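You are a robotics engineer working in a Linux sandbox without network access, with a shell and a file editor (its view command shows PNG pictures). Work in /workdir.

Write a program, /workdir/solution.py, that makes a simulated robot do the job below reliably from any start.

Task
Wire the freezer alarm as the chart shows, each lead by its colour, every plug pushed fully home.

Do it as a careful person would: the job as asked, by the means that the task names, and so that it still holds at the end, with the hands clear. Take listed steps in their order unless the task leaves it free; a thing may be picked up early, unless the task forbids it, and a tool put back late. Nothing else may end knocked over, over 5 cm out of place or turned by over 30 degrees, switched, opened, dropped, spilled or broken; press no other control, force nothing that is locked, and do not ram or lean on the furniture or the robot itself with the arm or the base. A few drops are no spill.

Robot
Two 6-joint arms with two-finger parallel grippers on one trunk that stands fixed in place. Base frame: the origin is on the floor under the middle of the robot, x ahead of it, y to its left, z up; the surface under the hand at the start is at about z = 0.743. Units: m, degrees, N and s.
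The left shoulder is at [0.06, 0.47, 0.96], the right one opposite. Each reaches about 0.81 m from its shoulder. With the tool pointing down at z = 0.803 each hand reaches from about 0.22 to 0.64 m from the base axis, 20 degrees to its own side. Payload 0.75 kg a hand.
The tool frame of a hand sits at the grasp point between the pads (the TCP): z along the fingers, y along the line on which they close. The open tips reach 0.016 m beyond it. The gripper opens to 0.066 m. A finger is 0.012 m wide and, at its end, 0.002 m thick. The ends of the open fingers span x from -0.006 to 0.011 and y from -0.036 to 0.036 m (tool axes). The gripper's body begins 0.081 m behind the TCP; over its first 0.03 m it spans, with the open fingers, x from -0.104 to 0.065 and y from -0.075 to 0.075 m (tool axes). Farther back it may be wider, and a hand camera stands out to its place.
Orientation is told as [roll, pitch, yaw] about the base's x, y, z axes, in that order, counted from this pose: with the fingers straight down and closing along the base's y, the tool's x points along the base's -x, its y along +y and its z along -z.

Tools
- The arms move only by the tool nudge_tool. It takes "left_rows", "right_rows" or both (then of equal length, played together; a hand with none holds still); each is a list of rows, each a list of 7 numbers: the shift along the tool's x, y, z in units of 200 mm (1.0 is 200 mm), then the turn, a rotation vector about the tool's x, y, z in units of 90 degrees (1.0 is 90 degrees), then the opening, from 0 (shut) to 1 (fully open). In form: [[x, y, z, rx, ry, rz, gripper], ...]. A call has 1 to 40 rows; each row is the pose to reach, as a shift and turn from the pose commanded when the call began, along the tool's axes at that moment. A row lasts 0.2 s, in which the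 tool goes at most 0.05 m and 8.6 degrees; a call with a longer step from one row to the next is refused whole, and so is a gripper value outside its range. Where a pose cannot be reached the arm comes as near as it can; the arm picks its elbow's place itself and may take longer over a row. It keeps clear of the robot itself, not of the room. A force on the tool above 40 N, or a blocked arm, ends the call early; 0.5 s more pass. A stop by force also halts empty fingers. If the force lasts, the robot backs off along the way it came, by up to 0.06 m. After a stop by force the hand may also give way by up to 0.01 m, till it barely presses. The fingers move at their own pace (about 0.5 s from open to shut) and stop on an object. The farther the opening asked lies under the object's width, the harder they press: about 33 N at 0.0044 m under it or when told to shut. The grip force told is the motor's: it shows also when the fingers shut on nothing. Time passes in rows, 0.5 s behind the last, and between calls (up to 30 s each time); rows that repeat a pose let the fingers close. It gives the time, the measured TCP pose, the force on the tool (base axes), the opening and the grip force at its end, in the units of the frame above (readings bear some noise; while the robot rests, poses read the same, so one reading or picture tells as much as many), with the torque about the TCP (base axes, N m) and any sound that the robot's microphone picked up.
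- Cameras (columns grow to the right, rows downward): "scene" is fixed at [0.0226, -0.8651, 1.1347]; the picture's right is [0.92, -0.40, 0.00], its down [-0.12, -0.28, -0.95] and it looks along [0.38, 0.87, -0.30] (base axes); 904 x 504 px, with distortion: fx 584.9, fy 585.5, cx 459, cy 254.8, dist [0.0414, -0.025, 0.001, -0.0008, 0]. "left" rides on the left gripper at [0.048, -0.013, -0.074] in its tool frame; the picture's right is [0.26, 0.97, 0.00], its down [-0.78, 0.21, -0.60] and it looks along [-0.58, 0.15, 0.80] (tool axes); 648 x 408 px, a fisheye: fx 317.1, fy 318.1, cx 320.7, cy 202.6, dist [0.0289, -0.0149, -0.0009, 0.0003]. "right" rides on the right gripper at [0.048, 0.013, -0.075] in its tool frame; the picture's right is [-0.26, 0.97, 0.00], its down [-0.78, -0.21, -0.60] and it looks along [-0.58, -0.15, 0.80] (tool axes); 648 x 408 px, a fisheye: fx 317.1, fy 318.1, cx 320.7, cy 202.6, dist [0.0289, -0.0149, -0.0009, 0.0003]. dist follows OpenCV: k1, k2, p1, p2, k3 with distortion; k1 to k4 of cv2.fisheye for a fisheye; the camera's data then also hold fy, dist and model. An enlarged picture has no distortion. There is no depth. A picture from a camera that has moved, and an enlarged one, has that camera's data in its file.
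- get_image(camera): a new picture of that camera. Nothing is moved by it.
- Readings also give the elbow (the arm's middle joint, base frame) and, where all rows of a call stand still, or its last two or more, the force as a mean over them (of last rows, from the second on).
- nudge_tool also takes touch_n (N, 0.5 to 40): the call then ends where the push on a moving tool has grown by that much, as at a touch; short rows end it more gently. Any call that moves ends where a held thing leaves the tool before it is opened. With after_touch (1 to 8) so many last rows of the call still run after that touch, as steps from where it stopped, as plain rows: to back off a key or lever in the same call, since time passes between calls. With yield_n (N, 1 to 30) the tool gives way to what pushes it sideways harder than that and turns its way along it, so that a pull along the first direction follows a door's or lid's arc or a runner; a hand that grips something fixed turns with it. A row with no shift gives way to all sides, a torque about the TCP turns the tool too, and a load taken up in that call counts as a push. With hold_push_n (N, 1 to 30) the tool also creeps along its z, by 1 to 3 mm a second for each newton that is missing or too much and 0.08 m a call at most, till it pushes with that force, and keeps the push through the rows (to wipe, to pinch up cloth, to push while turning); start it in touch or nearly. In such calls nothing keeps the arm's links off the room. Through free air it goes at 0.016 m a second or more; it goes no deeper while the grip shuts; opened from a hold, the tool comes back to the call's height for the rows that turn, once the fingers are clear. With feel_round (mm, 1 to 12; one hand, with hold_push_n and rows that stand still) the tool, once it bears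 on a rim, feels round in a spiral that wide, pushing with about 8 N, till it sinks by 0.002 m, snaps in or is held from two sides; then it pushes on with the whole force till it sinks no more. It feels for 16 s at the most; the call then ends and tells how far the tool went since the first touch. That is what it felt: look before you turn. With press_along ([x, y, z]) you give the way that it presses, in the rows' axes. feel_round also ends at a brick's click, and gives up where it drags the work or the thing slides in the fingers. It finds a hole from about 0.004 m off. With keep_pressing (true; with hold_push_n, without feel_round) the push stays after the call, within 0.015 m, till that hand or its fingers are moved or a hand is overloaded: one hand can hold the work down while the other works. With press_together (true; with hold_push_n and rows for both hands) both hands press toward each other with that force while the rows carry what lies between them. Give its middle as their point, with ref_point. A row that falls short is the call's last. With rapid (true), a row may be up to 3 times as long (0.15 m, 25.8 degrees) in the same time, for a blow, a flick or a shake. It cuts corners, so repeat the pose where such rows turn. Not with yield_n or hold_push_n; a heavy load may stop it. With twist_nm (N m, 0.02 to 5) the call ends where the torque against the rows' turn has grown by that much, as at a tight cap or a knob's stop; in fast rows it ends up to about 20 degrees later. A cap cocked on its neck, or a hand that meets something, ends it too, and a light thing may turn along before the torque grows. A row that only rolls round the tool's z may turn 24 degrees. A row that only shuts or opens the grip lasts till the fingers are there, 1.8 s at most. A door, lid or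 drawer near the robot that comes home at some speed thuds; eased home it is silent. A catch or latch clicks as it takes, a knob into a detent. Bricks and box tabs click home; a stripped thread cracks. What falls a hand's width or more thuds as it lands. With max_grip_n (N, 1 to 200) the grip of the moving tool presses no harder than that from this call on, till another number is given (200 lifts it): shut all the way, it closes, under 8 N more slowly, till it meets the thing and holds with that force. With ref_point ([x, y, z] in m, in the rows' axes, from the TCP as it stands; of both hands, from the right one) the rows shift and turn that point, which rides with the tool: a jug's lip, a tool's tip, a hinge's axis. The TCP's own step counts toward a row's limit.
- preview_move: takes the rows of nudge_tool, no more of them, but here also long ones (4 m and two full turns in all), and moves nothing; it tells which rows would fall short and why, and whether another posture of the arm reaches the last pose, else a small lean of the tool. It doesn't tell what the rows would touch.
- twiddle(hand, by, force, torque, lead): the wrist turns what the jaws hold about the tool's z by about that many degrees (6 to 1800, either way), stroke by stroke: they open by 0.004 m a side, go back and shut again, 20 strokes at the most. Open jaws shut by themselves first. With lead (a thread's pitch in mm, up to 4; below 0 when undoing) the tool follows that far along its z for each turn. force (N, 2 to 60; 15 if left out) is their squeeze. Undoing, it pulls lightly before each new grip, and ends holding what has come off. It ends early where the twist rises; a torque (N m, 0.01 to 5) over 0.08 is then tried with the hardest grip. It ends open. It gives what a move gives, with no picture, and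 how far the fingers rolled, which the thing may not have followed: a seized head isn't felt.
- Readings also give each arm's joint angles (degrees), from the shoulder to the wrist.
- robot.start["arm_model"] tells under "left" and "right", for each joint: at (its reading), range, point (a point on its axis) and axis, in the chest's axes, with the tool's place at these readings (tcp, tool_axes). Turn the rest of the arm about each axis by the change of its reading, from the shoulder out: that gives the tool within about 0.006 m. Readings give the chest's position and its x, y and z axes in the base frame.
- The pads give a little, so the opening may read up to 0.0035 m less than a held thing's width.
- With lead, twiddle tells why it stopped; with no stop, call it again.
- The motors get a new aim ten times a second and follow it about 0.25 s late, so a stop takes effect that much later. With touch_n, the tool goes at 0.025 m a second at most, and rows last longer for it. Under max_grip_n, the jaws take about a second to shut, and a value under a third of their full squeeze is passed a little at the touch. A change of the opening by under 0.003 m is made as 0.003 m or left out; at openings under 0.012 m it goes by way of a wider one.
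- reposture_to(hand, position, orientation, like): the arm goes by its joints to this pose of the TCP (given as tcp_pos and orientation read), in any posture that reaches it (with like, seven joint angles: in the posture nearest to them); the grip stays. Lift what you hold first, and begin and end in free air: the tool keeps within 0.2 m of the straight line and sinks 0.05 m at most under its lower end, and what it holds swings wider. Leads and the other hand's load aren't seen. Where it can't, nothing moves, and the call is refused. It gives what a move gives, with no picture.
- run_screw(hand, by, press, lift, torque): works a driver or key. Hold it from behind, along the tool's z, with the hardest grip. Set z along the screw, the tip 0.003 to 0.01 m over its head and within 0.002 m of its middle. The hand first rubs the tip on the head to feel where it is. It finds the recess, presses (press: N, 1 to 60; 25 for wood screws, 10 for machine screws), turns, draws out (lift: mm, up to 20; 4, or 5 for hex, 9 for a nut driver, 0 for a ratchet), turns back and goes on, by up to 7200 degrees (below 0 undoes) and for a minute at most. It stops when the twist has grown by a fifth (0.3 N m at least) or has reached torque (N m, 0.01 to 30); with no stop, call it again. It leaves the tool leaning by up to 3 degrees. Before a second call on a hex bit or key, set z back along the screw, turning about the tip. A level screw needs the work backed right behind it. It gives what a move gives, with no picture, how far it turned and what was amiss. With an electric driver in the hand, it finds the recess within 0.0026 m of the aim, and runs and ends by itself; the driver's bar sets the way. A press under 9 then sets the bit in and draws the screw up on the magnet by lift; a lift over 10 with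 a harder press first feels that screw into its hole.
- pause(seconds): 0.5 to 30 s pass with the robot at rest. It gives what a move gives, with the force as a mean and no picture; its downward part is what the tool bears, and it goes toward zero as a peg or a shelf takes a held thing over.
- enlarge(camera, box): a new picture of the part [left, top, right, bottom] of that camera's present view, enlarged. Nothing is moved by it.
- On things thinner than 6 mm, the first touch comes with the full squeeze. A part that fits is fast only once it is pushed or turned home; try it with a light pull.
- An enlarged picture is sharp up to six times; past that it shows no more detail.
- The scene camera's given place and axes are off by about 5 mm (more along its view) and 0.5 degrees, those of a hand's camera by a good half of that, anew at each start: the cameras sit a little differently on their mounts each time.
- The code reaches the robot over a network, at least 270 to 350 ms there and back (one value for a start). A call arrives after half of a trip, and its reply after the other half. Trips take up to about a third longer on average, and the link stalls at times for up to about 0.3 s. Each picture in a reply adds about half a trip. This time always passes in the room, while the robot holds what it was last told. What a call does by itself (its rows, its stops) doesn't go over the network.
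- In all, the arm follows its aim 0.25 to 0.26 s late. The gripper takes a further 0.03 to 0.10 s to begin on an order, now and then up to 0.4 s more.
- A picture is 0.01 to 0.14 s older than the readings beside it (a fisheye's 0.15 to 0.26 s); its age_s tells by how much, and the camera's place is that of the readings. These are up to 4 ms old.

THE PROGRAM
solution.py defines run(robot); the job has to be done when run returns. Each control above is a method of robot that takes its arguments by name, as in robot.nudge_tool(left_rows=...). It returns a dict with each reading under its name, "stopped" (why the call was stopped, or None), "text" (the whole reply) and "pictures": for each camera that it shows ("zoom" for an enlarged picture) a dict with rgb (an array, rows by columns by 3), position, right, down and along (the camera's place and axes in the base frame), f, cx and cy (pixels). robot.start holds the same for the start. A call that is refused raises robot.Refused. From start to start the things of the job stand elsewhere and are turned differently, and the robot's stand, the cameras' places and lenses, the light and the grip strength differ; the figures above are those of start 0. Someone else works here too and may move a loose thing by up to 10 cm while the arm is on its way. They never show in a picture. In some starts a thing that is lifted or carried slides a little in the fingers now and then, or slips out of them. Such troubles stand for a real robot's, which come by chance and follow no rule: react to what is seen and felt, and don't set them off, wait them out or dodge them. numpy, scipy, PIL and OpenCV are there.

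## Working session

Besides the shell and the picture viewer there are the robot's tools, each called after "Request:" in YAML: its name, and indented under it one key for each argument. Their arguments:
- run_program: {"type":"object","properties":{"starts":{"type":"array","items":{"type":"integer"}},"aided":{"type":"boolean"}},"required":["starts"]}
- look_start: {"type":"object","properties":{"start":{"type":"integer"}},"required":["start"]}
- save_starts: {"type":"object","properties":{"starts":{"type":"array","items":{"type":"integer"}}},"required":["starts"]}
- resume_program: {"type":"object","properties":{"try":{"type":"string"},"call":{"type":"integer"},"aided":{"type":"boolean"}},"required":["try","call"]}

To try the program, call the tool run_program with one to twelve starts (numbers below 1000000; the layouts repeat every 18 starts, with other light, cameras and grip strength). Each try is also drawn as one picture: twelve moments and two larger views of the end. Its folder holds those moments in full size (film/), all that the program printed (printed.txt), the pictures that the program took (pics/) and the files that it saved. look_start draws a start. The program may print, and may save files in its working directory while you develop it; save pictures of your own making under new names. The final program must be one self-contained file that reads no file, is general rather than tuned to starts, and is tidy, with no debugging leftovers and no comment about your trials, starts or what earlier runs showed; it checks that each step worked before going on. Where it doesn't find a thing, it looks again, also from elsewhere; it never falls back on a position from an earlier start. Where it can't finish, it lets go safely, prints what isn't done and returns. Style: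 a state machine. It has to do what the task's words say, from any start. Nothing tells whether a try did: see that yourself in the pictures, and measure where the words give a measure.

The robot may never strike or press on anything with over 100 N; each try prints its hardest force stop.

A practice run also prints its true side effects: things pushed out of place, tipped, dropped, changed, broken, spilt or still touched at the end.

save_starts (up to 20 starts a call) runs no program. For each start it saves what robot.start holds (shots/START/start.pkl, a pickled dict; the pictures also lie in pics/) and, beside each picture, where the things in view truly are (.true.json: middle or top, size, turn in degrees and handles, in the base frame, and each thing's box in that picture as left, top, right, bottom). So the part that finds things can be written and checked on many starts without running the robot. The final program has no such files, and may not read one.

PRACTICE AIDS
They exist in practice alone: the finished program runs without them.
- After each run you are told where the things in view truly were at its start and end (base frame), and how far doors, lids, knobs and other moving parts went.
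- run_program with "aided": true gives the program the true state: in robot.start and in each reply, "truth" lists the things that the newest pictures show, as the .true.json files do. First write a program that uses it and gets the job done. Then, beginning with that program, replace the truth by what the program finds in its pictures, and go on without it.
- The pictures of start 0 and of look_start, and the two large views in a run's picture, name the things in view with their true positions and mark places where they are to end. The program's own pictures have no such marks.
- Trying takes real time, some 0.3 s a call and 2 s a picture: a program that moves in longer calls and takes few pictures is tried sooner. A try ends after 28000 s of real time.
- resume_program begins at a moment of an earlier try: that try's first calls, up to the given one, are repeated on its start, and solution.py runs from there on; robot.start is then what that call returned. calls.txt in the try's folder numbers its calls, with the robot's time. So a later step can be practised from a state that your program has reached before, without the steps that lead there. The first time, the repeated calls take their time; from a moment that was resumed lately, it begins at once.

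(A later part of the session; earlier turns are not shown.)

```bash
cd /workdir/src && cat s1_geometry.py s2_model.py
```

```text
"""Wire the freezer alarm as its chart shows, with every plug pushed fully home.

Lengths are in millimetres. Poses are 4 x 4 matrices, most of them in the board's frame: its origin
is the alarm unit's middle socket, x runs into the sockets, y to the left and z up. A plug's frame
sits where the pin leaves the body, with x along the pin. The state machine is the class Wiring.
"""
import contextlib
import copy
import itertools
from collections import Counter
from dataclasses import dataclass

import cv2
import numpy as np
from scipy.optimize import least_squares, linear_sum_assignment
from scipy.spatial import KDTree
from scipy.spatial.transform import Rotation


class Setback(Exception):
    """A step did not work out; the state machine decides how to go on."""


# ---------------------------------------------------------------------------------------------
# Poses
# ---------------------------------------------------------------------------------------------

def frame(rotation, position):
    pose = np.eye(4)
    pose[:3, :3], pose[:3, 3] = rotation, position
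    return pose


def shift(x=0.0, y=0.0, z=0.0):
    return frame(np.eye(3), (x, y, z))


def turn(axis, degrees):
    i, j = {"x": (1, 2), "y": (2, 0), "z": (0, 1)}[axis]
    pose = np.eye(4)
    pose[i, i] = pose[j, j] = np.cos(np.radians(degrees))
    pose[j, i] = np.sin(np.radians(degrees))
    pose[i, j] = -pose[j, i]
    return pose


def invert(pose):
    return frame(pose[:3, :3].T, -pose[:3, :3].T @ pose[:3, 3])


def apply(pose, points):
    return np.asarray(points, float) @ pose[:3, :3].T + pose[:3, 3]


def from_vector(vector):
    """The pose for a shift and a rotation vector in degrees."""
    return frame(Rotation.from_rotvec(np.radians(vector[3:])).as_matrix(), vector[:3])


def to_vector(pose):
    return np.r_[pose[:3, 3], np.degrees(Rotation.from_matrix(pose[:3, :3]).as_rotvec())]


def heading(pose):
    """The direction of a pose's x axis as seen from above, in degrees."""
    return np.degrees(np.arctan2(pose[1, 0], pose[0, 0]))


def unit(vectors):
    return vectors / (np.linalg.norm(vectors, axis=-1, keepdims=True) + 1e-12)


def grid(*axes):
    return np.stack(np.meshgrid(*axes, indexing="ij"), -1).reshape(-1, len(axes)).astype(float)


def fill(low, high, step):
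    """Points that fill a box, corners included."""
    return grid(*(np.linspace(a, b, int(np.ceil((b - a) / step)) + 1) for a, b in zip(low, high)))


# ---------------------------------------------------------------------------------------------
# The things of the job
# ---------------------------------------------------------------------------------------------

@dataclass(frozen=True)
class Socket:
    name: str
    y: float
    on_alarm: bool
    radius: float = 2.2
    depth: float = 14.0

    @property
    def mouth(self):
        return shift(y=self.y)

    def __str__(self):
        return f"the alarm's {self.name}" if self.on_alarm else f"the {self.name} box"


SOCKETS = (
    Socket("LAMP", 360, False), Socket("WHITE FREEZER", 220, False),
    Socket("A", 90, True), Socket("B", 45, True), Socket("BELL", 0, True),
    Socket("LAMP", -45, True), Socket("DC IN", -90, True, 3.25, 10.0),
    Socket("BLACK FREEZER", -180, False), Socket("BELL", -280, False),
    Socket("BATTERY", -380, False, 3.25, 10.0),
)
BOXES = {
    "lamp": ((0, 325, -30), (68, 395, 33)),
    "dome": ((16, 342, 33), (52, 378, 72)),
    "white": ((0, 179, -30), (60, 261, 37)),
    "white probe": ((22, 212, 37), (38, 228, 77)),
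    "alarm": ((0, -119, -30), (80, 119, 62)),
    "black": ((0, -221, -30), (60, -139, 37)),
    "black probe": ((22, -188, 37), (38, -172, 77)),
    "bell": ((0, -316, -30), (70, -244, 43)),
    "battery": ((0, -416, -30), (85, -344, 37)),
    "board": ((-8, -440, -45), (98, 425, -30)),
    "chart": ((120, -360, -45), (350, 360, 330)),
}
TABLE_Z = -45.0
TABLE_HEIGHT = 740.0
WORK_AREA = ((-297, -628), (40, 628))
PLUG_RADIUS = 6.5
PLUG_Z = TABLE_Z + PLUG_RADIUS
PLUG_MIDDLE = -14.0
PLUG_SEATED_X = 1.0
PLUG_BODY = ((0, 5.8), (-0.2, 6.3), (-0.7, 6.5), (-26.7, 6.5), (-27.35, 6.33), (-27.83, 5.85),
             (-28, 5.2))
PLUG_SLEEVE = ((-28, 4.2), (-38, 3.05))
PLUG_PIN = ((0, 3.2), (14, 3.2))
PLUG_CORD = ((-38, 2.4), (-52, 4.0))

# Lowest and highest hue in degrees, and least saturation.
LEAD_COLOURS = {
    "red": (-35, 12, 0.5), "orange": (12, 36, 0.5), "yellow": (38, 70, 0.45),
    "green": (95, 170, 0.4), "purple": (250, 310, 0.35),
}
COLOURS = {**LEAD_COLOURS, "blue": (195, 240, 0.5), "wood": (20, 50, 0.25)}

# Text, y of its middle, z of its base line, height, width, and whether it is light on dark.
LABELS = (
    ("LAMP", 360.35, 12.72, 14.25, 57.62, True), ("WHITE", 220.35, 24.38, 8.72, 40.34, False),
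    ("FREEZER", 220.33, 10.68, 8.78, 58.42, False), ("A", 90.22, 12.19, 12.87, 13.55, False),
    ("B", 45.3, 12.23, 12.93, 13.45, False), ("BELL", 0.26, 13.84, 9.77, 37.0, False),
    ("LAMP", -44.69, 14.2, 9.02, 36.78, False), ("DC IN", -89.65, 14.02, 9.41, 37.22, False),
    ("Frostrell", 88.0, 43.83, 7.22, 41.43, False), ("FREEZER", 37.52, 43.83, 7.22, 48.37, False),
    ("ALARM", -7.74, 43.83, 7.22, 37.31, False), ("BLACK", -179.76, 24.28, 8.85, 43.85, True),
    ("FREEZER", -179.76, 10.62, 8.85, 58.45, True), ("BELL", -279.86, 16.52, 16.3, 61.47, True),
    ("BATTERY", -379.88, 17.3, 9.35, 61.69, True),
)

# The typeface at a height of 100: each letter's advance, outline and holes.
GLYPHS = {
    "A": (105.0, "101,0 80,0 72,26 33,26 25,0 4,0 40,100 65,100 | 52,85 38,41 67,41"),
    "B": (105.0, "91,10 80,3 71,1 10,0 10,100 67,99 80,96 86,91 92,82 91,67 84,57 74,53 87,49 "
                 "97,38 98,24 96,16 | 71,67 71,76 66,82 57,84 31,84 31,60 60,60 66,62 | 77,34 "
                 "72,41 63,44 31,44 31,16 69,17 76,24"),
    "C": (105.0, "67,-1 49,-1 29,5 19,12 9,29 6,50 9,72 19,88 34,98 56,101 76,98 91,89 100,74 "
                 "81,69 76,77 70,82 62,85 51,85 37,79 30,69 27,56 28,40 32,27 40,19 52,15 68,17 "
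                 "77,23 83,34 101,27 94,15 87,8 80,4"),
    "D": (105.0, "85,87 95,72 99,51 96,32 88,17 79,8 64,2 10,0 10,100 61,99 75,94 | 63,80 50,84 "
                 "31,84 31,16 53,16 61,19 67,23 74,32 78,46 77,61 72,72"),
    "E": (96.9, "10,0 10,100 88,100 88,84 31,84 31,59 84,59 84,43 31,43 31,16 91,16 91,0"),
    "F": (88.8, "83,100 83,84 31,84 31,53 82,53 82,37 31,37 31,0 10,0 10,100"),
    "H": (105.0, "95,0 74,0 74,43 31,43 31,0 10,0 10,100 31,100 31,60 74,60 74,100 95,100"),
    "I": (40.4, "10,0 10,100 31,100 31,0"),
    "K": (105.0, "104,0 79,0 43,46 31,36 31,0 10,0 10,100 31,100 31,55 76,100 100,100 57,58"),
    "L": (88.8, "84,0 10,0 10,100 31,100 31,16 84,16"),
    "M": (121.1, "111,0 93,0 93,82 68,0 53,0 27,82 28,0 10,0 10,100 38,100 61,25 83,100 111,100"),
    "N": (105.0, "95,0 71,0 27,77 28,0 10,0 10,100 34,100 78,22 77,100 95,100"),
    "P": (96.9, "82,92 90,82 92,73 91,59 86,49 78,41 66,36 31,35 31,0 10,0 10,100 60,100 75,96 "
                "| 69,77 58,83 31,84 31,51 56,51 65,54 70,63"),
    "R": (105.0, "102,0 78,0 55,38 31,38 31,0 10,0 10,100 71,99 80,97 90,90 97,75 96,60 87,48 "
                 "75,42 | 74,77 63,83 31,84 31,54 61,54 70,57 75,65"),
    "T": (88.8, "87,100 87,84 55,84 55,0 34,0 34,84 2,84 2,100"),
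    "W": (137.2, "111,0 86,0 69,79 50,0 25,0 0,100 21,100 39,20 57,100 81,100 98,20 116,100 "
                 "137,100"),
    "Y": (96.9, "59,0 38,0 38,41 2,100 24,100 48,58 73,100 95,100 59,41"),
    "Z": (88.8, "85,0 4,0 4,15 58,84 10,84 10,100 82,100 82,85 28,16 85,16"),
    "r": (56.6, "10,0 10,77 29,77 29,60 35,72 39,76 46,78 54,77 54,61 46,62 39,60 32,51 30,41 "
                "30,0"),
    "o": (88.8, "83,38 81,22 73,9 60,1 44,-1 28,1 16,9 8,22 6,38 8,55 16,68 28,76 44,78 61,76 "
                "73,68 81,55 | 52,63 39,64 35,62 29,53 27,38 28,27 33,17 39,13 49,13 54,15 "
                "60,24 62,38 61,50 58,58"),
    "s": (80.8, "69,7 55,0 35,-1 19,2 9,10 5,19 23,22 28,14 41,12 51,13 56,19 56,24 52,27 22,35"
                " 11,44 9,51 8,59 10,65 17,72 27,77 45,78 57,76 68,69 73,58 55,56 51,63 41,65 "
                "30,63 26,57 28,53 31,51 59,43 70,36 74,30 75,22 74,16"),
    "t": (48.4, "30,-1 22,0 16,4 13,10 11,63 2,63 2,77 12,77 19,95 31,95 31,77 46,77 46,63 "
                "31,63 32,19 36,13 47,13 47,1"),
    "e": (80.8, "42,-1 26,1 15,9 8,21 6,39 8,56 15,68 27,76 42,78 56,75 67,67 74,54 76,35 27,35"
                " 30,20 38,13 49,13 53,16 56,21 75,19 67,8 56,1 | 27,47 57,47 52,61 48,64 42,66"
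                " 35,64 31,61"),
    "l": (40.4, "10,0 10,105 30,105 30,0"),
    " ": (40.4, ""),
}
KERNING = {"AT": -10.8, "RY": -5.4, " A": -8.0}


def set_text(text):
    """The text's outlines, each with a flag for holes, and its width."""
    outlines, x = [], 0.0
    for index, letter in enumerate(text):
        advance, shape = GLYPHS[letter]
        for number, part in enumerate(filter(None, shape.split("|"))):
            corners = np.array([corner.split(",") for corner in part.split()], float)
            outlines.append((corners + (x, 0), number > 0))
        x += advance + KERNING.get(text[index:index + 2], 0)
    return outlines, x


def trace(corners, step, closed=True):
    """Evenly spaced points along a polyline, with its direction at each."""
    corners = np.vstack([corners, corners[:1]]) if closed else np.asarray(corners, float)
    sides = np.diff(corners, axis=0)
    ends = np.r_[0, np.cumsum(np.linalg.norm(sides, axis=1))]
    along = np.arange(step / 2, ends[-1], step)
    side = np.searchsorted(ends, along) - 1
    directions = unit(sides[side])
    return corners[side] + directions * (along - ends[side])[:, None], directions


def face_edges():
    """Points on the edges of all labels and sockets, with normals toward the lighter side."""
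    loops = []
    for text, middle, base, height, width, light in LABELS:
        outlines, length = set_text(text)
        for corners, hole in outlines:
            y = middle - (corners[:, 0] / length - 0.5) * width
            loops.append((np.c_[y, base + corners[:, 1] * height / 100], light != hole))
    angles = np.linspace(0, 2 * np.pi, 24, endpoint=False)
    for socket in SOCKETS:
        loops.append((socket.radius * np.c_[np.cos(angles), np.sin(angles)] + (socket.y, 0), False))
    points, normals = [], []
    for corners, light in loops:
        along, directions = trace(corners, 0.8)
        inward = np.sign(cv2.contourArea(np.float32(corners), True))
        points.append(along)
        normals.append(directions[:, ::-1] * (-1, 1) * (inward if light else -inward))
    return tuple(np.insert(np.vstack(part), 0, 0, axis=1) for part in (points, normals))


FACE_POINTS, FACE_NORMALS = face_edges()


def revolve(profile):
    """The corners of a solid of revolution about x."""
    angles = np.linspace(0, 2 * np.pi, 40, endpoint=False)
    return np.vstack([np.c_[np.full(40, x), radius * np.cos(angles), radius * np.sin(angles)]
                      for x, radius in profile])


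# ---------------------------------------------------------------------------------------------
# The hand, in its tool frame
# ---------------------------------------------------------------------------------------------

TOOL_DOWN = np.diag([-1.0, 1.0, -1.0, 1.0])
FULL_OPENING = 66.0
TIP_Z = 16.0
TIP_HALF_WIDTH = 5.0
FINGER_END = ((8.05, 9.1, 0), (4.94, 1.42, 16.5), (4.94, -0.07, 16), (-4.94, -0.07, 16),
              (-10.5, 1.47, 0))
HAND_BODY = np.vstack([fill(low, high, 13) for low, high in (
    ((-22, -76, -98), (22, 76, -74)), ((-35, -25, -133), (34, 25, -90)),
    ((-112, -21, -132), (-55, 21, -85)), ((45, -23, -98), (66, 23, -76)),
    ((-28, -28, -230), (28, 28, -133)))])
PLATFORM = ((-400, -625, 785), (180, 625, 836))


def finger_points(opening, side):
    """Points on the long edges of one finger."""
    z, stations = np.linspace(TIP_Z, -74, 16), (-75, -50, -35, TIP_Z)
    inner = (22, 27, 22, TIP_HALF_WIDTH), (10.2, 7.4, 5.7, 0)
    outer = (18, 20, 16.6, TIP_HALF_WIDTH), (27, 28, 26, 1.5)
    return np.vstack([np.c_[edge * np.interp(z, stations, x),
                            side * (opening / 2 + np.interp(z, stations, y)), z]
                      for edge in (-1, 1) for x, y in (inner, outer)])
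```

```bash
cd /workdir/src && cat s3_vision.py
```

```text
# ---------------------------------------------------------------------------------------------
# Pictures
# ---------------------------------------------------------------------------------------------

class Picture:
    """A picture with its lens, its camera's pose and a mask of the part that nothing hides."""

    def __init__(self, data, gains=1.0):
        self.rgb = np.float32(data["rgb"] * np.asarray(gains))
        self.size = np.array(self.rgb.shape[1::-1])
        self.focal = np.array([data["f"], data.get("fy", data["f"])])
        self.centre = np.array([data["cx"], data["cy"]])
        self.model, self.distortion = data.get("model"), data.get("dist")
        axes = np.column_stack([data["right"], data["down"], data["along"]])
        left, _, right = np.linalg.svd(axes)
        self.pose = frame(left @ right, 1000 * np.array(data["position"]))
        self.free = np.ones(self.rgb.shape[:2], np.float32)

    def project(self, points):
        """Pixels of points that are given in the camera's frame."""
        across, ahead, k = points[..., :2], points[..., 2:], self.distortion
        if self.model == "fisheye":
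            radius = np.linalg.norm(across, axis=-1, keepdims=True) + 1e-9
            angle = np.minimum(np.arctan2(radius, ahead), 1.7)
            flat = across / radius * angle * np.polyval([*k[::-1], 1], angle ** 2)
        else:
            flat = np.clip(across / np.maximum(ahead, 0.1), -2, 2)
            if k is not None:
                square = (flat ** 2).sum(-1, keepdims=True)
                flat = flat * np.polyval([k[1], k[0], 1], np.minimum(square, 1.5))
        return flat * self.focal + self.centre

    def pixels(self, points):
        return self.project(apply(invert(self.pose), points))

    def box_round(self, pixels, margin):
        """The part of the picture to enlarge in order to see these pixels."""
        low = np.clip(pixels.min(0) - margin, 0, self.size - 110)
        high = np.clip(pixels.max(0) + margin, low + 110, self.size)
        return [int(value) for value in (*low, *high)]

    def hide(self, points):
        self.blank(self.free, apply(invert(self.pose), points))

    def blank(self, mask, points):
        """Clears the part of a mask that a convex solid in the camera's frame covers."""
        hull = cv2.convexHull(np.int32(np.round(self.project(points))))
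        cv2.fillConvexPoly(mask, hull, 0)
        cv2.polylines(mask, [hull], True, 0, 4)


def sample(image, pixels):
    """The image's values at any array of pixels; zero outside it."""
    flat = np.float32(pixels).reshape(-1, 2)
    padded = np.pad(flat, ((0, 1024 - len(flat) % 1024), (0, 0))).reshape(-1, 1024, 2)
    values = cv2.remap(image, padded, None, cv2.INTER_LINEAR).reshape(-1, *image.shape[2:])
    return values[:len(flat)].reshape(*pixels.shape[:-1], *image.shape[2:])


def white_balance(picture):
    """The channel gains that make the picture's table and walls grey."""
    _, saturation, value = cv2.split(cv2.cvtColor(picture.rgb, cv2.COLOR_RGB2HSV))
    pale = (saturation < 0.35) & (value > 60) & (value < 245)
    grey = np.median(picture.rgb[pale], axis=0) if pale.any() else np.ones(3)
    return grey.mean() / grey


def colour_masks(rgb, names):
    hue, saturation, value = cv2.split(cv2.cvtColor(rgb, cv2.COLOR_RGB2HSV))
    masks = {}
    for name in names:
        low, high, least = COLOURS[name]
        masks[name] = np.float32(((hue - low) % 360 < high - low) & (saturation > least)
                                 & (saturation * value > 22))
    return masks


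def guess_board(pictures):
    """A rough pose of the board in the base frame, from the colours of its parts."""
    patches = {
        "blue": np.vstack([fill((5, -411, 37), (80, -349, 37), 25),
                           fill((0, -411, -25), (0, -349, 10), 25)]),
        "red": np.vstack([fill((4, -312, 43), (66, -248, 43), 25),
                          fill((0, -312, -25), (0, -248, 10), 25)]),
        "orange": fill((26, 352, 48), (42, 368, 60), 16),
        "wood": np.vstack([fill((-7, -430, -34), (-7, 415, -34), 40),
                           grid((10, 45, 80), (-430, 150, 295, 412), (-30,))]),
    }
    places = grid(np.arange(340, 660, 10), np.arange(-300, 301, 10), (TABLE_HEIGHT - TABLE_Z,))
    yaws = np.arange(-60, 61, 2)
    scores = np.zeros((len(yaws), len(places)))
    for picture in pictures:
        for name, mask in colour_masks(picture.rgb, patches).items():
            mask = cv2.GaussianBlur(mask, (0, 0), 2.5)
            for row, yaw in enumerate(yaws):
                points = places[:, None] + apply(turn("z", yaw), patches[name])
                scores[row] += sample(mask, picture.pixels(points)).mean(1)
    row, column = np.unravel_index(scores.argmax(), scores.shape)
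    note("board guess", places[column], yaws[row], scores.max())  # DEV
    if scores.max() < 1.2:
        raise Setback("the board is not in sight")
    return shift(*places[column]) @ turn("z", yaws[row])


# ---------------------------------------------------------------------------------------------
# Fitting outlines to pictures
# ---------------------------------------------------------------------------------------------

@dataclass
class Fit:
    """A pose in the camera's frame, with the share of its outline that the picture bears out."""
    pose: np.ndarray
    support: float
    weights: np.ndarray = None
    origin: np.ndarray = None


class Outline:
    """The edges of a known thing in a picture. A subclass gives the edges at a pose and an image,
    contrast, that rises along their normals."""

    def __init__(self, picture, contrast):
        self.picture = picture
        self.contrast = cv2.GaussianBlur(contrast, (0, 0), 0.8)

    def edges(self, pose):
        """Points in the thing's frame, their pixels and their normals in the picture."""
        raise NotImplementedError

    def flatten(self, pose, points, tangents, rising):
        pixels, ahead, aside = (self.picture.project(apply(pose, points + 0.1 * step))
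                                for step in (0, tangents, rising))
        normals = unit(ahead - pixels)[:, ::-1] * (1, -1)
        return points, pixels, normals * np.sign((normals * (aside - pixels)).sum(1))[:, None]

    def slopes(self, lines, reach):
        values = sample(self.contrast, lines)
        return values[:, 2:] - values[:, :-2]

    def search(self, poses, reach, blur):
        """These poses, each shifted across the view by up to reach pixels, the best first."""
        scale = min(1.0, 1.2 / blur)
        smooth = cv2.resize(cv2.GaussianBlur(self.contrast, (0, 0), blur), None, fx=scale, fy=scale)
        field = np.dstack([cv2.Sobel(smooth, cv2.CV_32F, *order) for order in ((1, 0), (0, 1))])
        field *= cv2.resize(self.picture.free, None, fx=scale, fy=scale)[..., None]
        strength = np.linalg.norm(field, axis=2, keepdims=True)
        field /= strength + 0.3 * np.percentile(strength, 99) + 1e-6
        pad, found = int(reach * scale) + 1, [(-np.inf, poses[0])]
        for pose in poses:
            _, pixels, normals = self.edges(pose)
            if len(pixels) < 20:
                continue
            cells = np.int32(np.round((pixels + 0.5) * scale - 0.5))
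            corner, span = cells.min(0), np.ptp(cells, axis=0) + 1
            template = np.zeros((span[1], span[0], 2), np.float32)
            np.add.at(template, tuple((cells - corner).T[::-1]), normals)
            window = cv2.warpAffine(field, np.float32(np.c_[np.eye(2), pad - corner]),
                                    tuple(int(side) for side in span + 2 * pad))
            _, score, _, place = cv2.minMaxLoc(cv2.matchTemplate(window, template, cv2.TM_CCORR))
            offset = (np.array(place) - pad) / scale / self.picture.focal * pose[2, 3]
            found.append((score / len(pixels), shift(*offset) @ pose))
        return [pose for _, pose in sorted(found, key=lambda entry: -entry[0])]

    def locate(self, pose, reach):
        """The edges in view, each moved to the strongest step within reach pixels, if any."""
        points, pixels, normals = self.edges(pose)
        seen = sample(self.picture.free, pixels) > 0.99
        if seen.sum() < 30:
            raise Setback("too little of the thing is in view")
        points, pixels, normals = points[seen], pixels[seen], normals[seen]
        along = np.arange(-reach - 1, reach + 1.01, 0.5)
        slopes = self.slopes(pixels[:, None] + normals[:, None] * along[:, None], reach)
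        rows, peaks = np.arange(len(points)), slopes[:, 1:-1].argmax(1) + 1
        before, peak, after = (slopes[rows, peaks + step] for step in (-1, 0, 1))
        found = (peak >= np.maximum(before, after)) & (peak > 0.25 * np.percentile(peak, 85))
        offsets = along[peaks + 1] + 0.25 * (before - after) / (before - 2 * peak + after - 1e-9)
        targets = pixels + normals * offsets[:, None]
        return points[found], targets[found], normals[found], len(points)

    def refine(self, pose, expected, trust, reaches):
        """Moves the outline onto the picture's edges; trust weighs in the expected pose."""
        for reach in reaches:
            points, targets, normals, count = self.locate(pose, reach)

            def misfit(trial):
                gaps = ((self.picture.project(apply(trial, points)) - targets) * normals).sum(1)
                return np.r_[gaps, trust @ to_vector(invert(expected) @ trial)]

            for _ in range(4):
                gaps = misfit(pose)
                slopes = np.column_stack([misfit(pose @ from_vector(step)) - gaps
                                          for step in 0.001 * np.eye(6)]) / 0.001
                weights = np.ones(len(gaps))
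                spread = reach / 4
                weights[:len(points)] = 40 / count / (spread ** 2 + gaps[:len(points)] ** 2)
                information = slopes.T @ (slopes * weights[:, None]) + 1e-4 * np.eye(6)
                change = -np.linalg.solve(information, slopes.T @ (weights * gaps))
                pose = pose @ from_vector(change)
        doubt = np.linalg.inv(information) + np.diag([0.4, 0.4, 0.4, 0.15, 0.15, 0.15]) ** 2
        support = (abs(gaps[:len(points)]) < reach / 2).sum() / count
        return Fit(pose, support, np.linalg.inv(np.linalg.cholesky(doubt)))


def within(millimetres, degrees):
    """The weights that keep a pose about this near to the expected one."""
    return np.diag(1 / np.r_[np.broadcast_to(millimetres, 3), np.broadcast_to(degrees, 3)])


class LabelOutline(Outline):
    """The labels and sockets within a span to either side of an origin on the boxes' fronts."""

    def __init__(self, picture, origin, span):
        super().__init__(picture, picture.rgb.mean(2))
        chosen = abs(FACE_POINTS[:, 1] - origin[1, 3]) < span
        self.points, self.rising = FACE_POINTS[chosen] - origin[:3, 3], FACE_NORMALS[chosen]

    def edges(self, pose):
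        return self.flatten(pose, self.points, np.cross(self.rising, (1, 0, 0)), self.rising)


class FingerOutline(Outline):
    """The ends of both fingers against a lighter ground."""

    def __init__(self, picture, opening):
        super().__init__(picture, np.sqrt(picture.rgb.max(2)))
        parts = []
        for side in (-1, 1):
            corners = np.array(FINGER_END) * (1, side, 1) + (0, side * opening / 2, 0)
            points, tangents = trace(corners, 0.3, closed=False)
            parts.append(np.hstack([points, tangents, unit(points - corners.mean(0))]))
        self.shape = np.hsplit(np.vstack(parts), 3)

    def edges(self, pose):
        return self.flatten(pose, *self.shape)


class PlugOutline(Outline):
    """The silhouette of a plug's body and sleeve."""

    SOLIDS = [revolve(part) for part in (PLUG_BODY, PLUG_SLEEVE, PLUG_PIN, PLUG_CORD)]

    def __init__(self, picture, colour):
        self.rgb = cv2.GaussianBlur(picture.rgb, (0, 0), 0.7)
        hue, saturation, value = cv2.split(cv2.cvtColor(self.rgb, cv2.COLOR_RGB2HSV))
        low, high, _ = COLOURS[colour]
        astray = abs((hue - (low + high) / 2 + 180) % 360 - 180) - (high - low) / 2
        tint = np.clip(0.7 - astray / 9, 0, 1) * saturation * value / (value + 30)
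        super().__init__(picture, np.float32(tint))

    def edges(self, pose):
        parts = []
        for solid in self.SOLIDS[:2]:
            flat = np.float32(self.picture.project(apply(pose, solid)))
            points, tangents = trace(solid[cv2.convexHull(flat, returnPoints=False)[:, 0]], 0.25)
            edge = self.flatten(pose, points, tangents, unit(solid.mean(0) - points))
            bare = np.ones_like(self.picture.free)
            for other in self.SOLIDS:
                if other is not solid:
                    self.picture.blank(bare, apply(pose, other))
            parts.append([part[sample(bare, edge[1]) > 0.99] for part in edge])
        return [np.vstack(part) for part in zip(*parts)]

    def slopes(self, lines, reach):
        if reach > 4:
            return super().slopes(lines, reach)
        values = np.sqrt(sample(self.rgb, lines))
        return np.linalg.norm(values[:, 2:] - values[:, :-2], axis=2)


def fit_fingers(picture, mount, opening):
    """The camera's true pose in the tool frame."""
    picture.free[:] = 1
    outline, expected = FingerOutline(picture, opening), invert(mount)
    trials = [shift(*expected[:3, 3] * 0.015 * farther) @ expected for farther in range(-10, 11)]
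    pose = outline.search(trials, 0.12 * picture.focal[0], 2.0)[0]
    fit = outline.refine(pose, expected, within(5, 0.3), (8, 4, 2, 2))
    note("fingers", fit.support, to_vector(invert(fit.pose) @ expected))  # DEV
    if fit.support < 0.7:
        raise Setback("the fingertips do not stand out")
    return invert(fit.pose)


def fit_labels(picture, y, doubt, trust):
    """Where the labels near y are, if the picture's pose is good to within doubt millimetres."""
    origin = shift(0, y, 15)
    expected = invert(picture.pose) @ origin
    distance = np.linalg.norm(expected[:3, 3])
    scale = picture.focal[0] / distance
    steps = int(doubt / distance * 20)
    trials = [shift(*expected[:3, 3] * (1 + 0.035 * farther)) @ turn("z", 2 * rolled)
              @ frame(expected[:3, :3], 0)
              for farther, rolled in itertools.product(range(-steps, steps + 1), repeat=2)]
    outline = LabelOutline(picture, origin, 65)
    pose = outline.search(trials, doubt * scale, max(1.0, 0.5 * scale))[0]
    fit = outline.refine(pose, expected, trust, (max(3.0, scale), 3, 2.5))
    for span in (125, 200):
        fit = LabelOutline(picture, origin, span).refine(fit.pose, expected, trust, (3, 2.5, 2.5))
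    note("labels", y, "support", fit.support, "moved", to_vector(invert(expected) @ fit.pose))  # DEV
    draw(LabelOutline(picture, origin, 200), fit.pose)  # DEV
    if fit.support < 0.55:
        raise Setback("the labels are not where they were expected")
    fit.origin = origin
    return fit


def colour_shares(picture, colour, pose):
    """How much of a plug's body at this pose shows its colour, and how much that of other leads."""
    core = picture.pixels(apply(pose, fill((-26, -4, 0), (-2, 4, 0), 1)))
    masks = colour_masks(sample(picture.rgb, core[None]), LEAD_COLOURS)
    return masks.pop(colour).mean(), sum(masks.values()).mean()


def fit_plug(picture, colour, guess, doubt, trust, yaws=(0,), pitches=(0,)):
    """The pose of a plug that is within doubt millimetres of a guess, and turned from it by about
    one of these yaws and pitches."""
    expected = invert(picture.pose) @ guess
    distance = np.linalg.norm(expected[:3, 3])
    scale = picture.focal[0] / distance
    steps = int(doubt / distance * 15)
    trials = [shift(*expected[:3, 3] * 0.06 * farther) @ expected @ shift(PLUG_MIDDLE)
              @ turn("z", yaw) @ turn("y", pitch) @ shift(-PLUG_MIDDLE)
              for farther, yaw, pitch in itertools.product(range(-steps, steps + 1), yaws, pitches)]
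    outline = PlugOutline(picture, colour)
    starts = [expected, *outline.search(trials, doubt * scale, max(1.0, 0.6 * scale))[:10]]
    fit = Fit(expected, 0.0)
    for number, start in enumerate(starts):
        if number > 3 and fit.support > 0.8:
            break
        with contextlib.suppress(Setback):
            trial = outline.refine(start, expected, trust, (max(5.0, 2 * scale), 5, 3, 2.5))
            fit = trial if trial.support > fit.support else fit
    filled, crossed = colour_shares(picture, colour, picture.pose @ fit.pose)
    note("plug", colour, "support", fit.support, "filled", filled, crossed, "moved", to_vector(invert(expected) @ fit.pose))  # DEV
    draw(outline, fit.pose)  # DEV
    if fit.support < (0.35 if filled > 0.95 else 0.5) or filled < max(0.3, 0.45 - crossed):
        raise Setback(f"the {colour} plug is not where it was expected")
    return picture.pose @ fit.pose


# ---------------------------------------------------------------------------------------------
# Loose plugs and cords on the table
# ---------------------------------------------------------------------------------------------

@dataclass
class Plug:
    """A plug, with the points of other leads that lie near it, in its own frame."""
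    colour: str
    pose: np.ndarray
    score: float = 0.0
    clutter: np.ndarray = None

    @property
    def middle(self):
        return apply(self.pose, (PLUG_MIDDLE, 0, 0))


class TableView:
    """A picture's colours laid out on the table, one cell to a millimetre."""

    CORNER = np.array(WORK_AREA[0])
    SHAPE = tuple(np.ptp(WORK_AREA, axis=0))
    CELLS = grid(*map(np.arange, *WORK_AREA), (PLUG_Z,)).reshape(*SHAPE, 3).swapaxes(0, 1)
    LOOKALIKES = {"red": ("bell",), "orange": ("board", "dome"), "yellow": ("board", "dome")}
    # Patches round a plug's middle, and how much its colour there speaks for or against it.
    TEMPLATE = ((fill((-12.5, -5), (12.5, 5), 2.5), 1.0),
                (fill((-28, -1.5), (-16, 1.5), 3), 0.3),
                (grid(np.arange(-22, 15, 4), (-13, -10, 10, 13)), -0.8),
                (fill((17, -5), (26, 5), 2.5), -0.7))

    def __init__(self, picture):
        self.eye = picture.pose[:3, 3]
        pixels = picture.pixels(self.CELLS)
        self.masks = colour_masks(sample(picture.rgb, pixels), LEAD_COLOURS)
        for colour, mask in self.masks.items():
            free = picture.free.copy()
            for name in self.LOOKALIKES.get(colour, ()):
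                low, high = np.array(BOXES[name]) + ((-2,), (2,))
                for y in np.arange(low[1], high[1], 20):
                    block = grid((low[0], high[0]), (y, y + 20), (low[2], high[2]))
                    picture.blank(free, apply(invert(picture.pose), block))
            mask *= sample(free, pixels) > 0.99
            mask *= cv2.dilate(cv2.erode(mask, np.ones((25, 25))), np.ones((41, 41))) == 0
        self.any = sum(self.masks.values())
        self.shown = sample(picture.rgb * picture.free[..., None], pixels)  # DEV

    def lead(self, colour):
        """Points on the lead of this colour."""
        return self.CELLS[::2, ::2][self.masks[colour][::2, ::2] > 0]

    def plugs(self, colour):
        own = self.masks[colour]
        blobs = cv2.blur(own, (11, 11)) - cv2.blur(own, (45, 45))
        cords = np.vstack([self.lead(other) for other in self.masks if other != colour])
        for _ in range(6):
            _, height, _, cell = cv2.minMaxLoc(blobs)
            if height < 0.45:
                return
            cv2.circle(blobs, cell, 18, 0, -1)
            score, pose = self.match(own, cell)
            if score > 0.85:
                near = apply(invert(pose), cords)
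                remote = np.linalg.norm(pose[:2, 3] - self.eye[:2]) / 2000
                yield Plug(colour, pose, score - remote, near[np.linalg.norm(near, axis=1) < 70])

    def match(self, own, cell):
        """The best score and pose of a plug near a cell; other leads may lie across it."""
        perhaps = (own + self.any) / 2
        places = grid(np.arange(-12, 13, 1.5), np.arange(-12, 13, 1.5)) + cell
        best = (-np.inf, None)
        for yaw in range(-180, 180, 8):
            spin = turn("z", yaw)
            scores = sum(weight * sample(perhaps if weight > 0 else own,
                                         places[:, None] + patch @ spin[:2, :2].T).mean(1)
                         for patch, weight in self.TEMPLATE)
            if scores.max() > best[0]:
                middle = places[scores.argmax()] + self.CORNER
                best = scores.max(), shift(*middle, PLUG_Z) @ spin @ shift(-PLUG_MIDDLE)
        return best


# ---------------------------------------------------------------------------------------------
# The chart
# ---------------------------------------------------------------------------------------------

def straight_strokes(mask, rightward):
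    """The left and right ends of the longest straight strokes in a mask."""
    strokes = []
    for contour in cv2.findContours(np.uint8(mask), cv2.RETR_EXTERNAL, cv2.CHAIN_APPROX_NONE)[0]:
        middle, sides, angle = cv2.minAreaRect(contour)
        solid = cv2.contourArea(contour) > 0.45 * np.prod(sides)
        if solid and max(sides) > max(15, 4 * min(sides)):
            along = turn("z", angle + 90 * (sides[1] > sides[0]))[:2, 0]
            strokes.append(middle + np.outer((-0.5, 0.5), along * np.sign(along @ rightward))
                           * max(sides))
    return sorted(strokes, key=lambda ends: -np.linalg.norm(ends[1] - ends[0]))[:4]


def find_bars(picture):
    """The colours of the chart's bars from the top down, and the pixels of their ends."""
    middle = np.mean(BOXES["chart"], axis=0)
    rightward, downward = picture.pixels(middle - ((0, 9, 0), (4, 0, 9))) - picture.pixels(middle)
    masks = colour_masks(picture.rgb, LEAD_COLOURS)
    ladder = np.c_[grid(range(len(masks)), (0, 1)), np.ones(2 * len(masks))]
    best = (0.12, None, None)
    for bars in itertools.product(*(straight_strokes(mask, rightward) for mask in masks.values())):
        order = np.linalg.solve(np.c_[rightward, downward], np.mean(bars, axis=1).T)[1].argsort()
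        ends = np.array(bars)[order].reshape(-1, 2)
        axes = np.linalg.lstsq(ladder, ends, rcond=None)[0]
        uneven = np.std(ladder @ axes - ends) / np.sqrt(abs(np.linalg.det(axes[:2])) + 1e-6)
        if uneven < best[0]:
            best = uneven, [list(masks)[index] for index in order], ends
    note("bars", best[:2])  # DEV
    if best[1] is None:
        raise Setback("the chart's coloured bars are not all in sight")
    return best[1:]


def draw_text(text, height, stretch):
    outlines, length = set_text(text)
    canvas = np.full((180, int(length) + 100), 255, np.uint8)
    cv2.fillPoly(canvas, [np.int32(corners * (1, -1) + (50, 140)) for corners, _ in outlines], 0)
    small = cv2.resize(canvas, None, fx=stretch * height / 100, fy=height / 100,
                       interpolation=cv2.INTER_AREA)
    return cv2.GaussianBlur(np.float32(small), (0, 0), 0.8)


def read_wiring(picture):
    """The colour that the chart gives to each socket."""
    colours, ends = find_bars(picture)
    pitch, left, right, width = 50, 130, 300, 500
    layout = grid((np.arange(len(colours)) + 1) * pitch, (left, right))[:, ::-1]
    sheet = cv2.warpPerspective(picture.rgb.max(2), cv2.findHomography(ends, layout)[0],
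                                (width, pitch * (len(colours) + 1)))
    sheet = cv2.GaussianBlur(sheet, (0, 0), 0.6)
    save_image("chart", sheet)  # DEV
    wiring = {}
    for on_alarm, column in ((True, sheet[:, :left]), (False, sheet[:, right:])):
        sockets = [socket for socket in SOCKETS if socket.on_alarm == on_alarm]
        scores = np.zeros((len(sockets), len(colours)))
        for (index, socket), height, stretch in itertools.product(
                enumerate(sockets), np.geomspace(11, 28, 50), (0.95, 1.06)):
            text = draw_text(socket.name, height, stretch)
            if text.shape[1] < column.shape[1]:
                likeness = cv2.matchTemplate(column, text, cv2.TM_CCOEFF_NORMED).max(1)
                rows = np.round((np.arange(len(likeness)) + len(text) / 2) / pitch).astype(int) - 1
                np.maximum.at(scores[index], np.clip(rows, 0, len(colours) - 1), likeness)
        chosen = linear_sum_assignment(-scores)
        note("chart scores", scores[chosen], np.sort(scores, axis=1)[:, -2])  # DEV
        if np.sort(scores[chosen])[1] < 0.55:
            raise Setback("the chart's words are not legible")
        wiring.update({sockets[index]: colours[row] for index, row in zip(*chosen)})
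    return wiring
```

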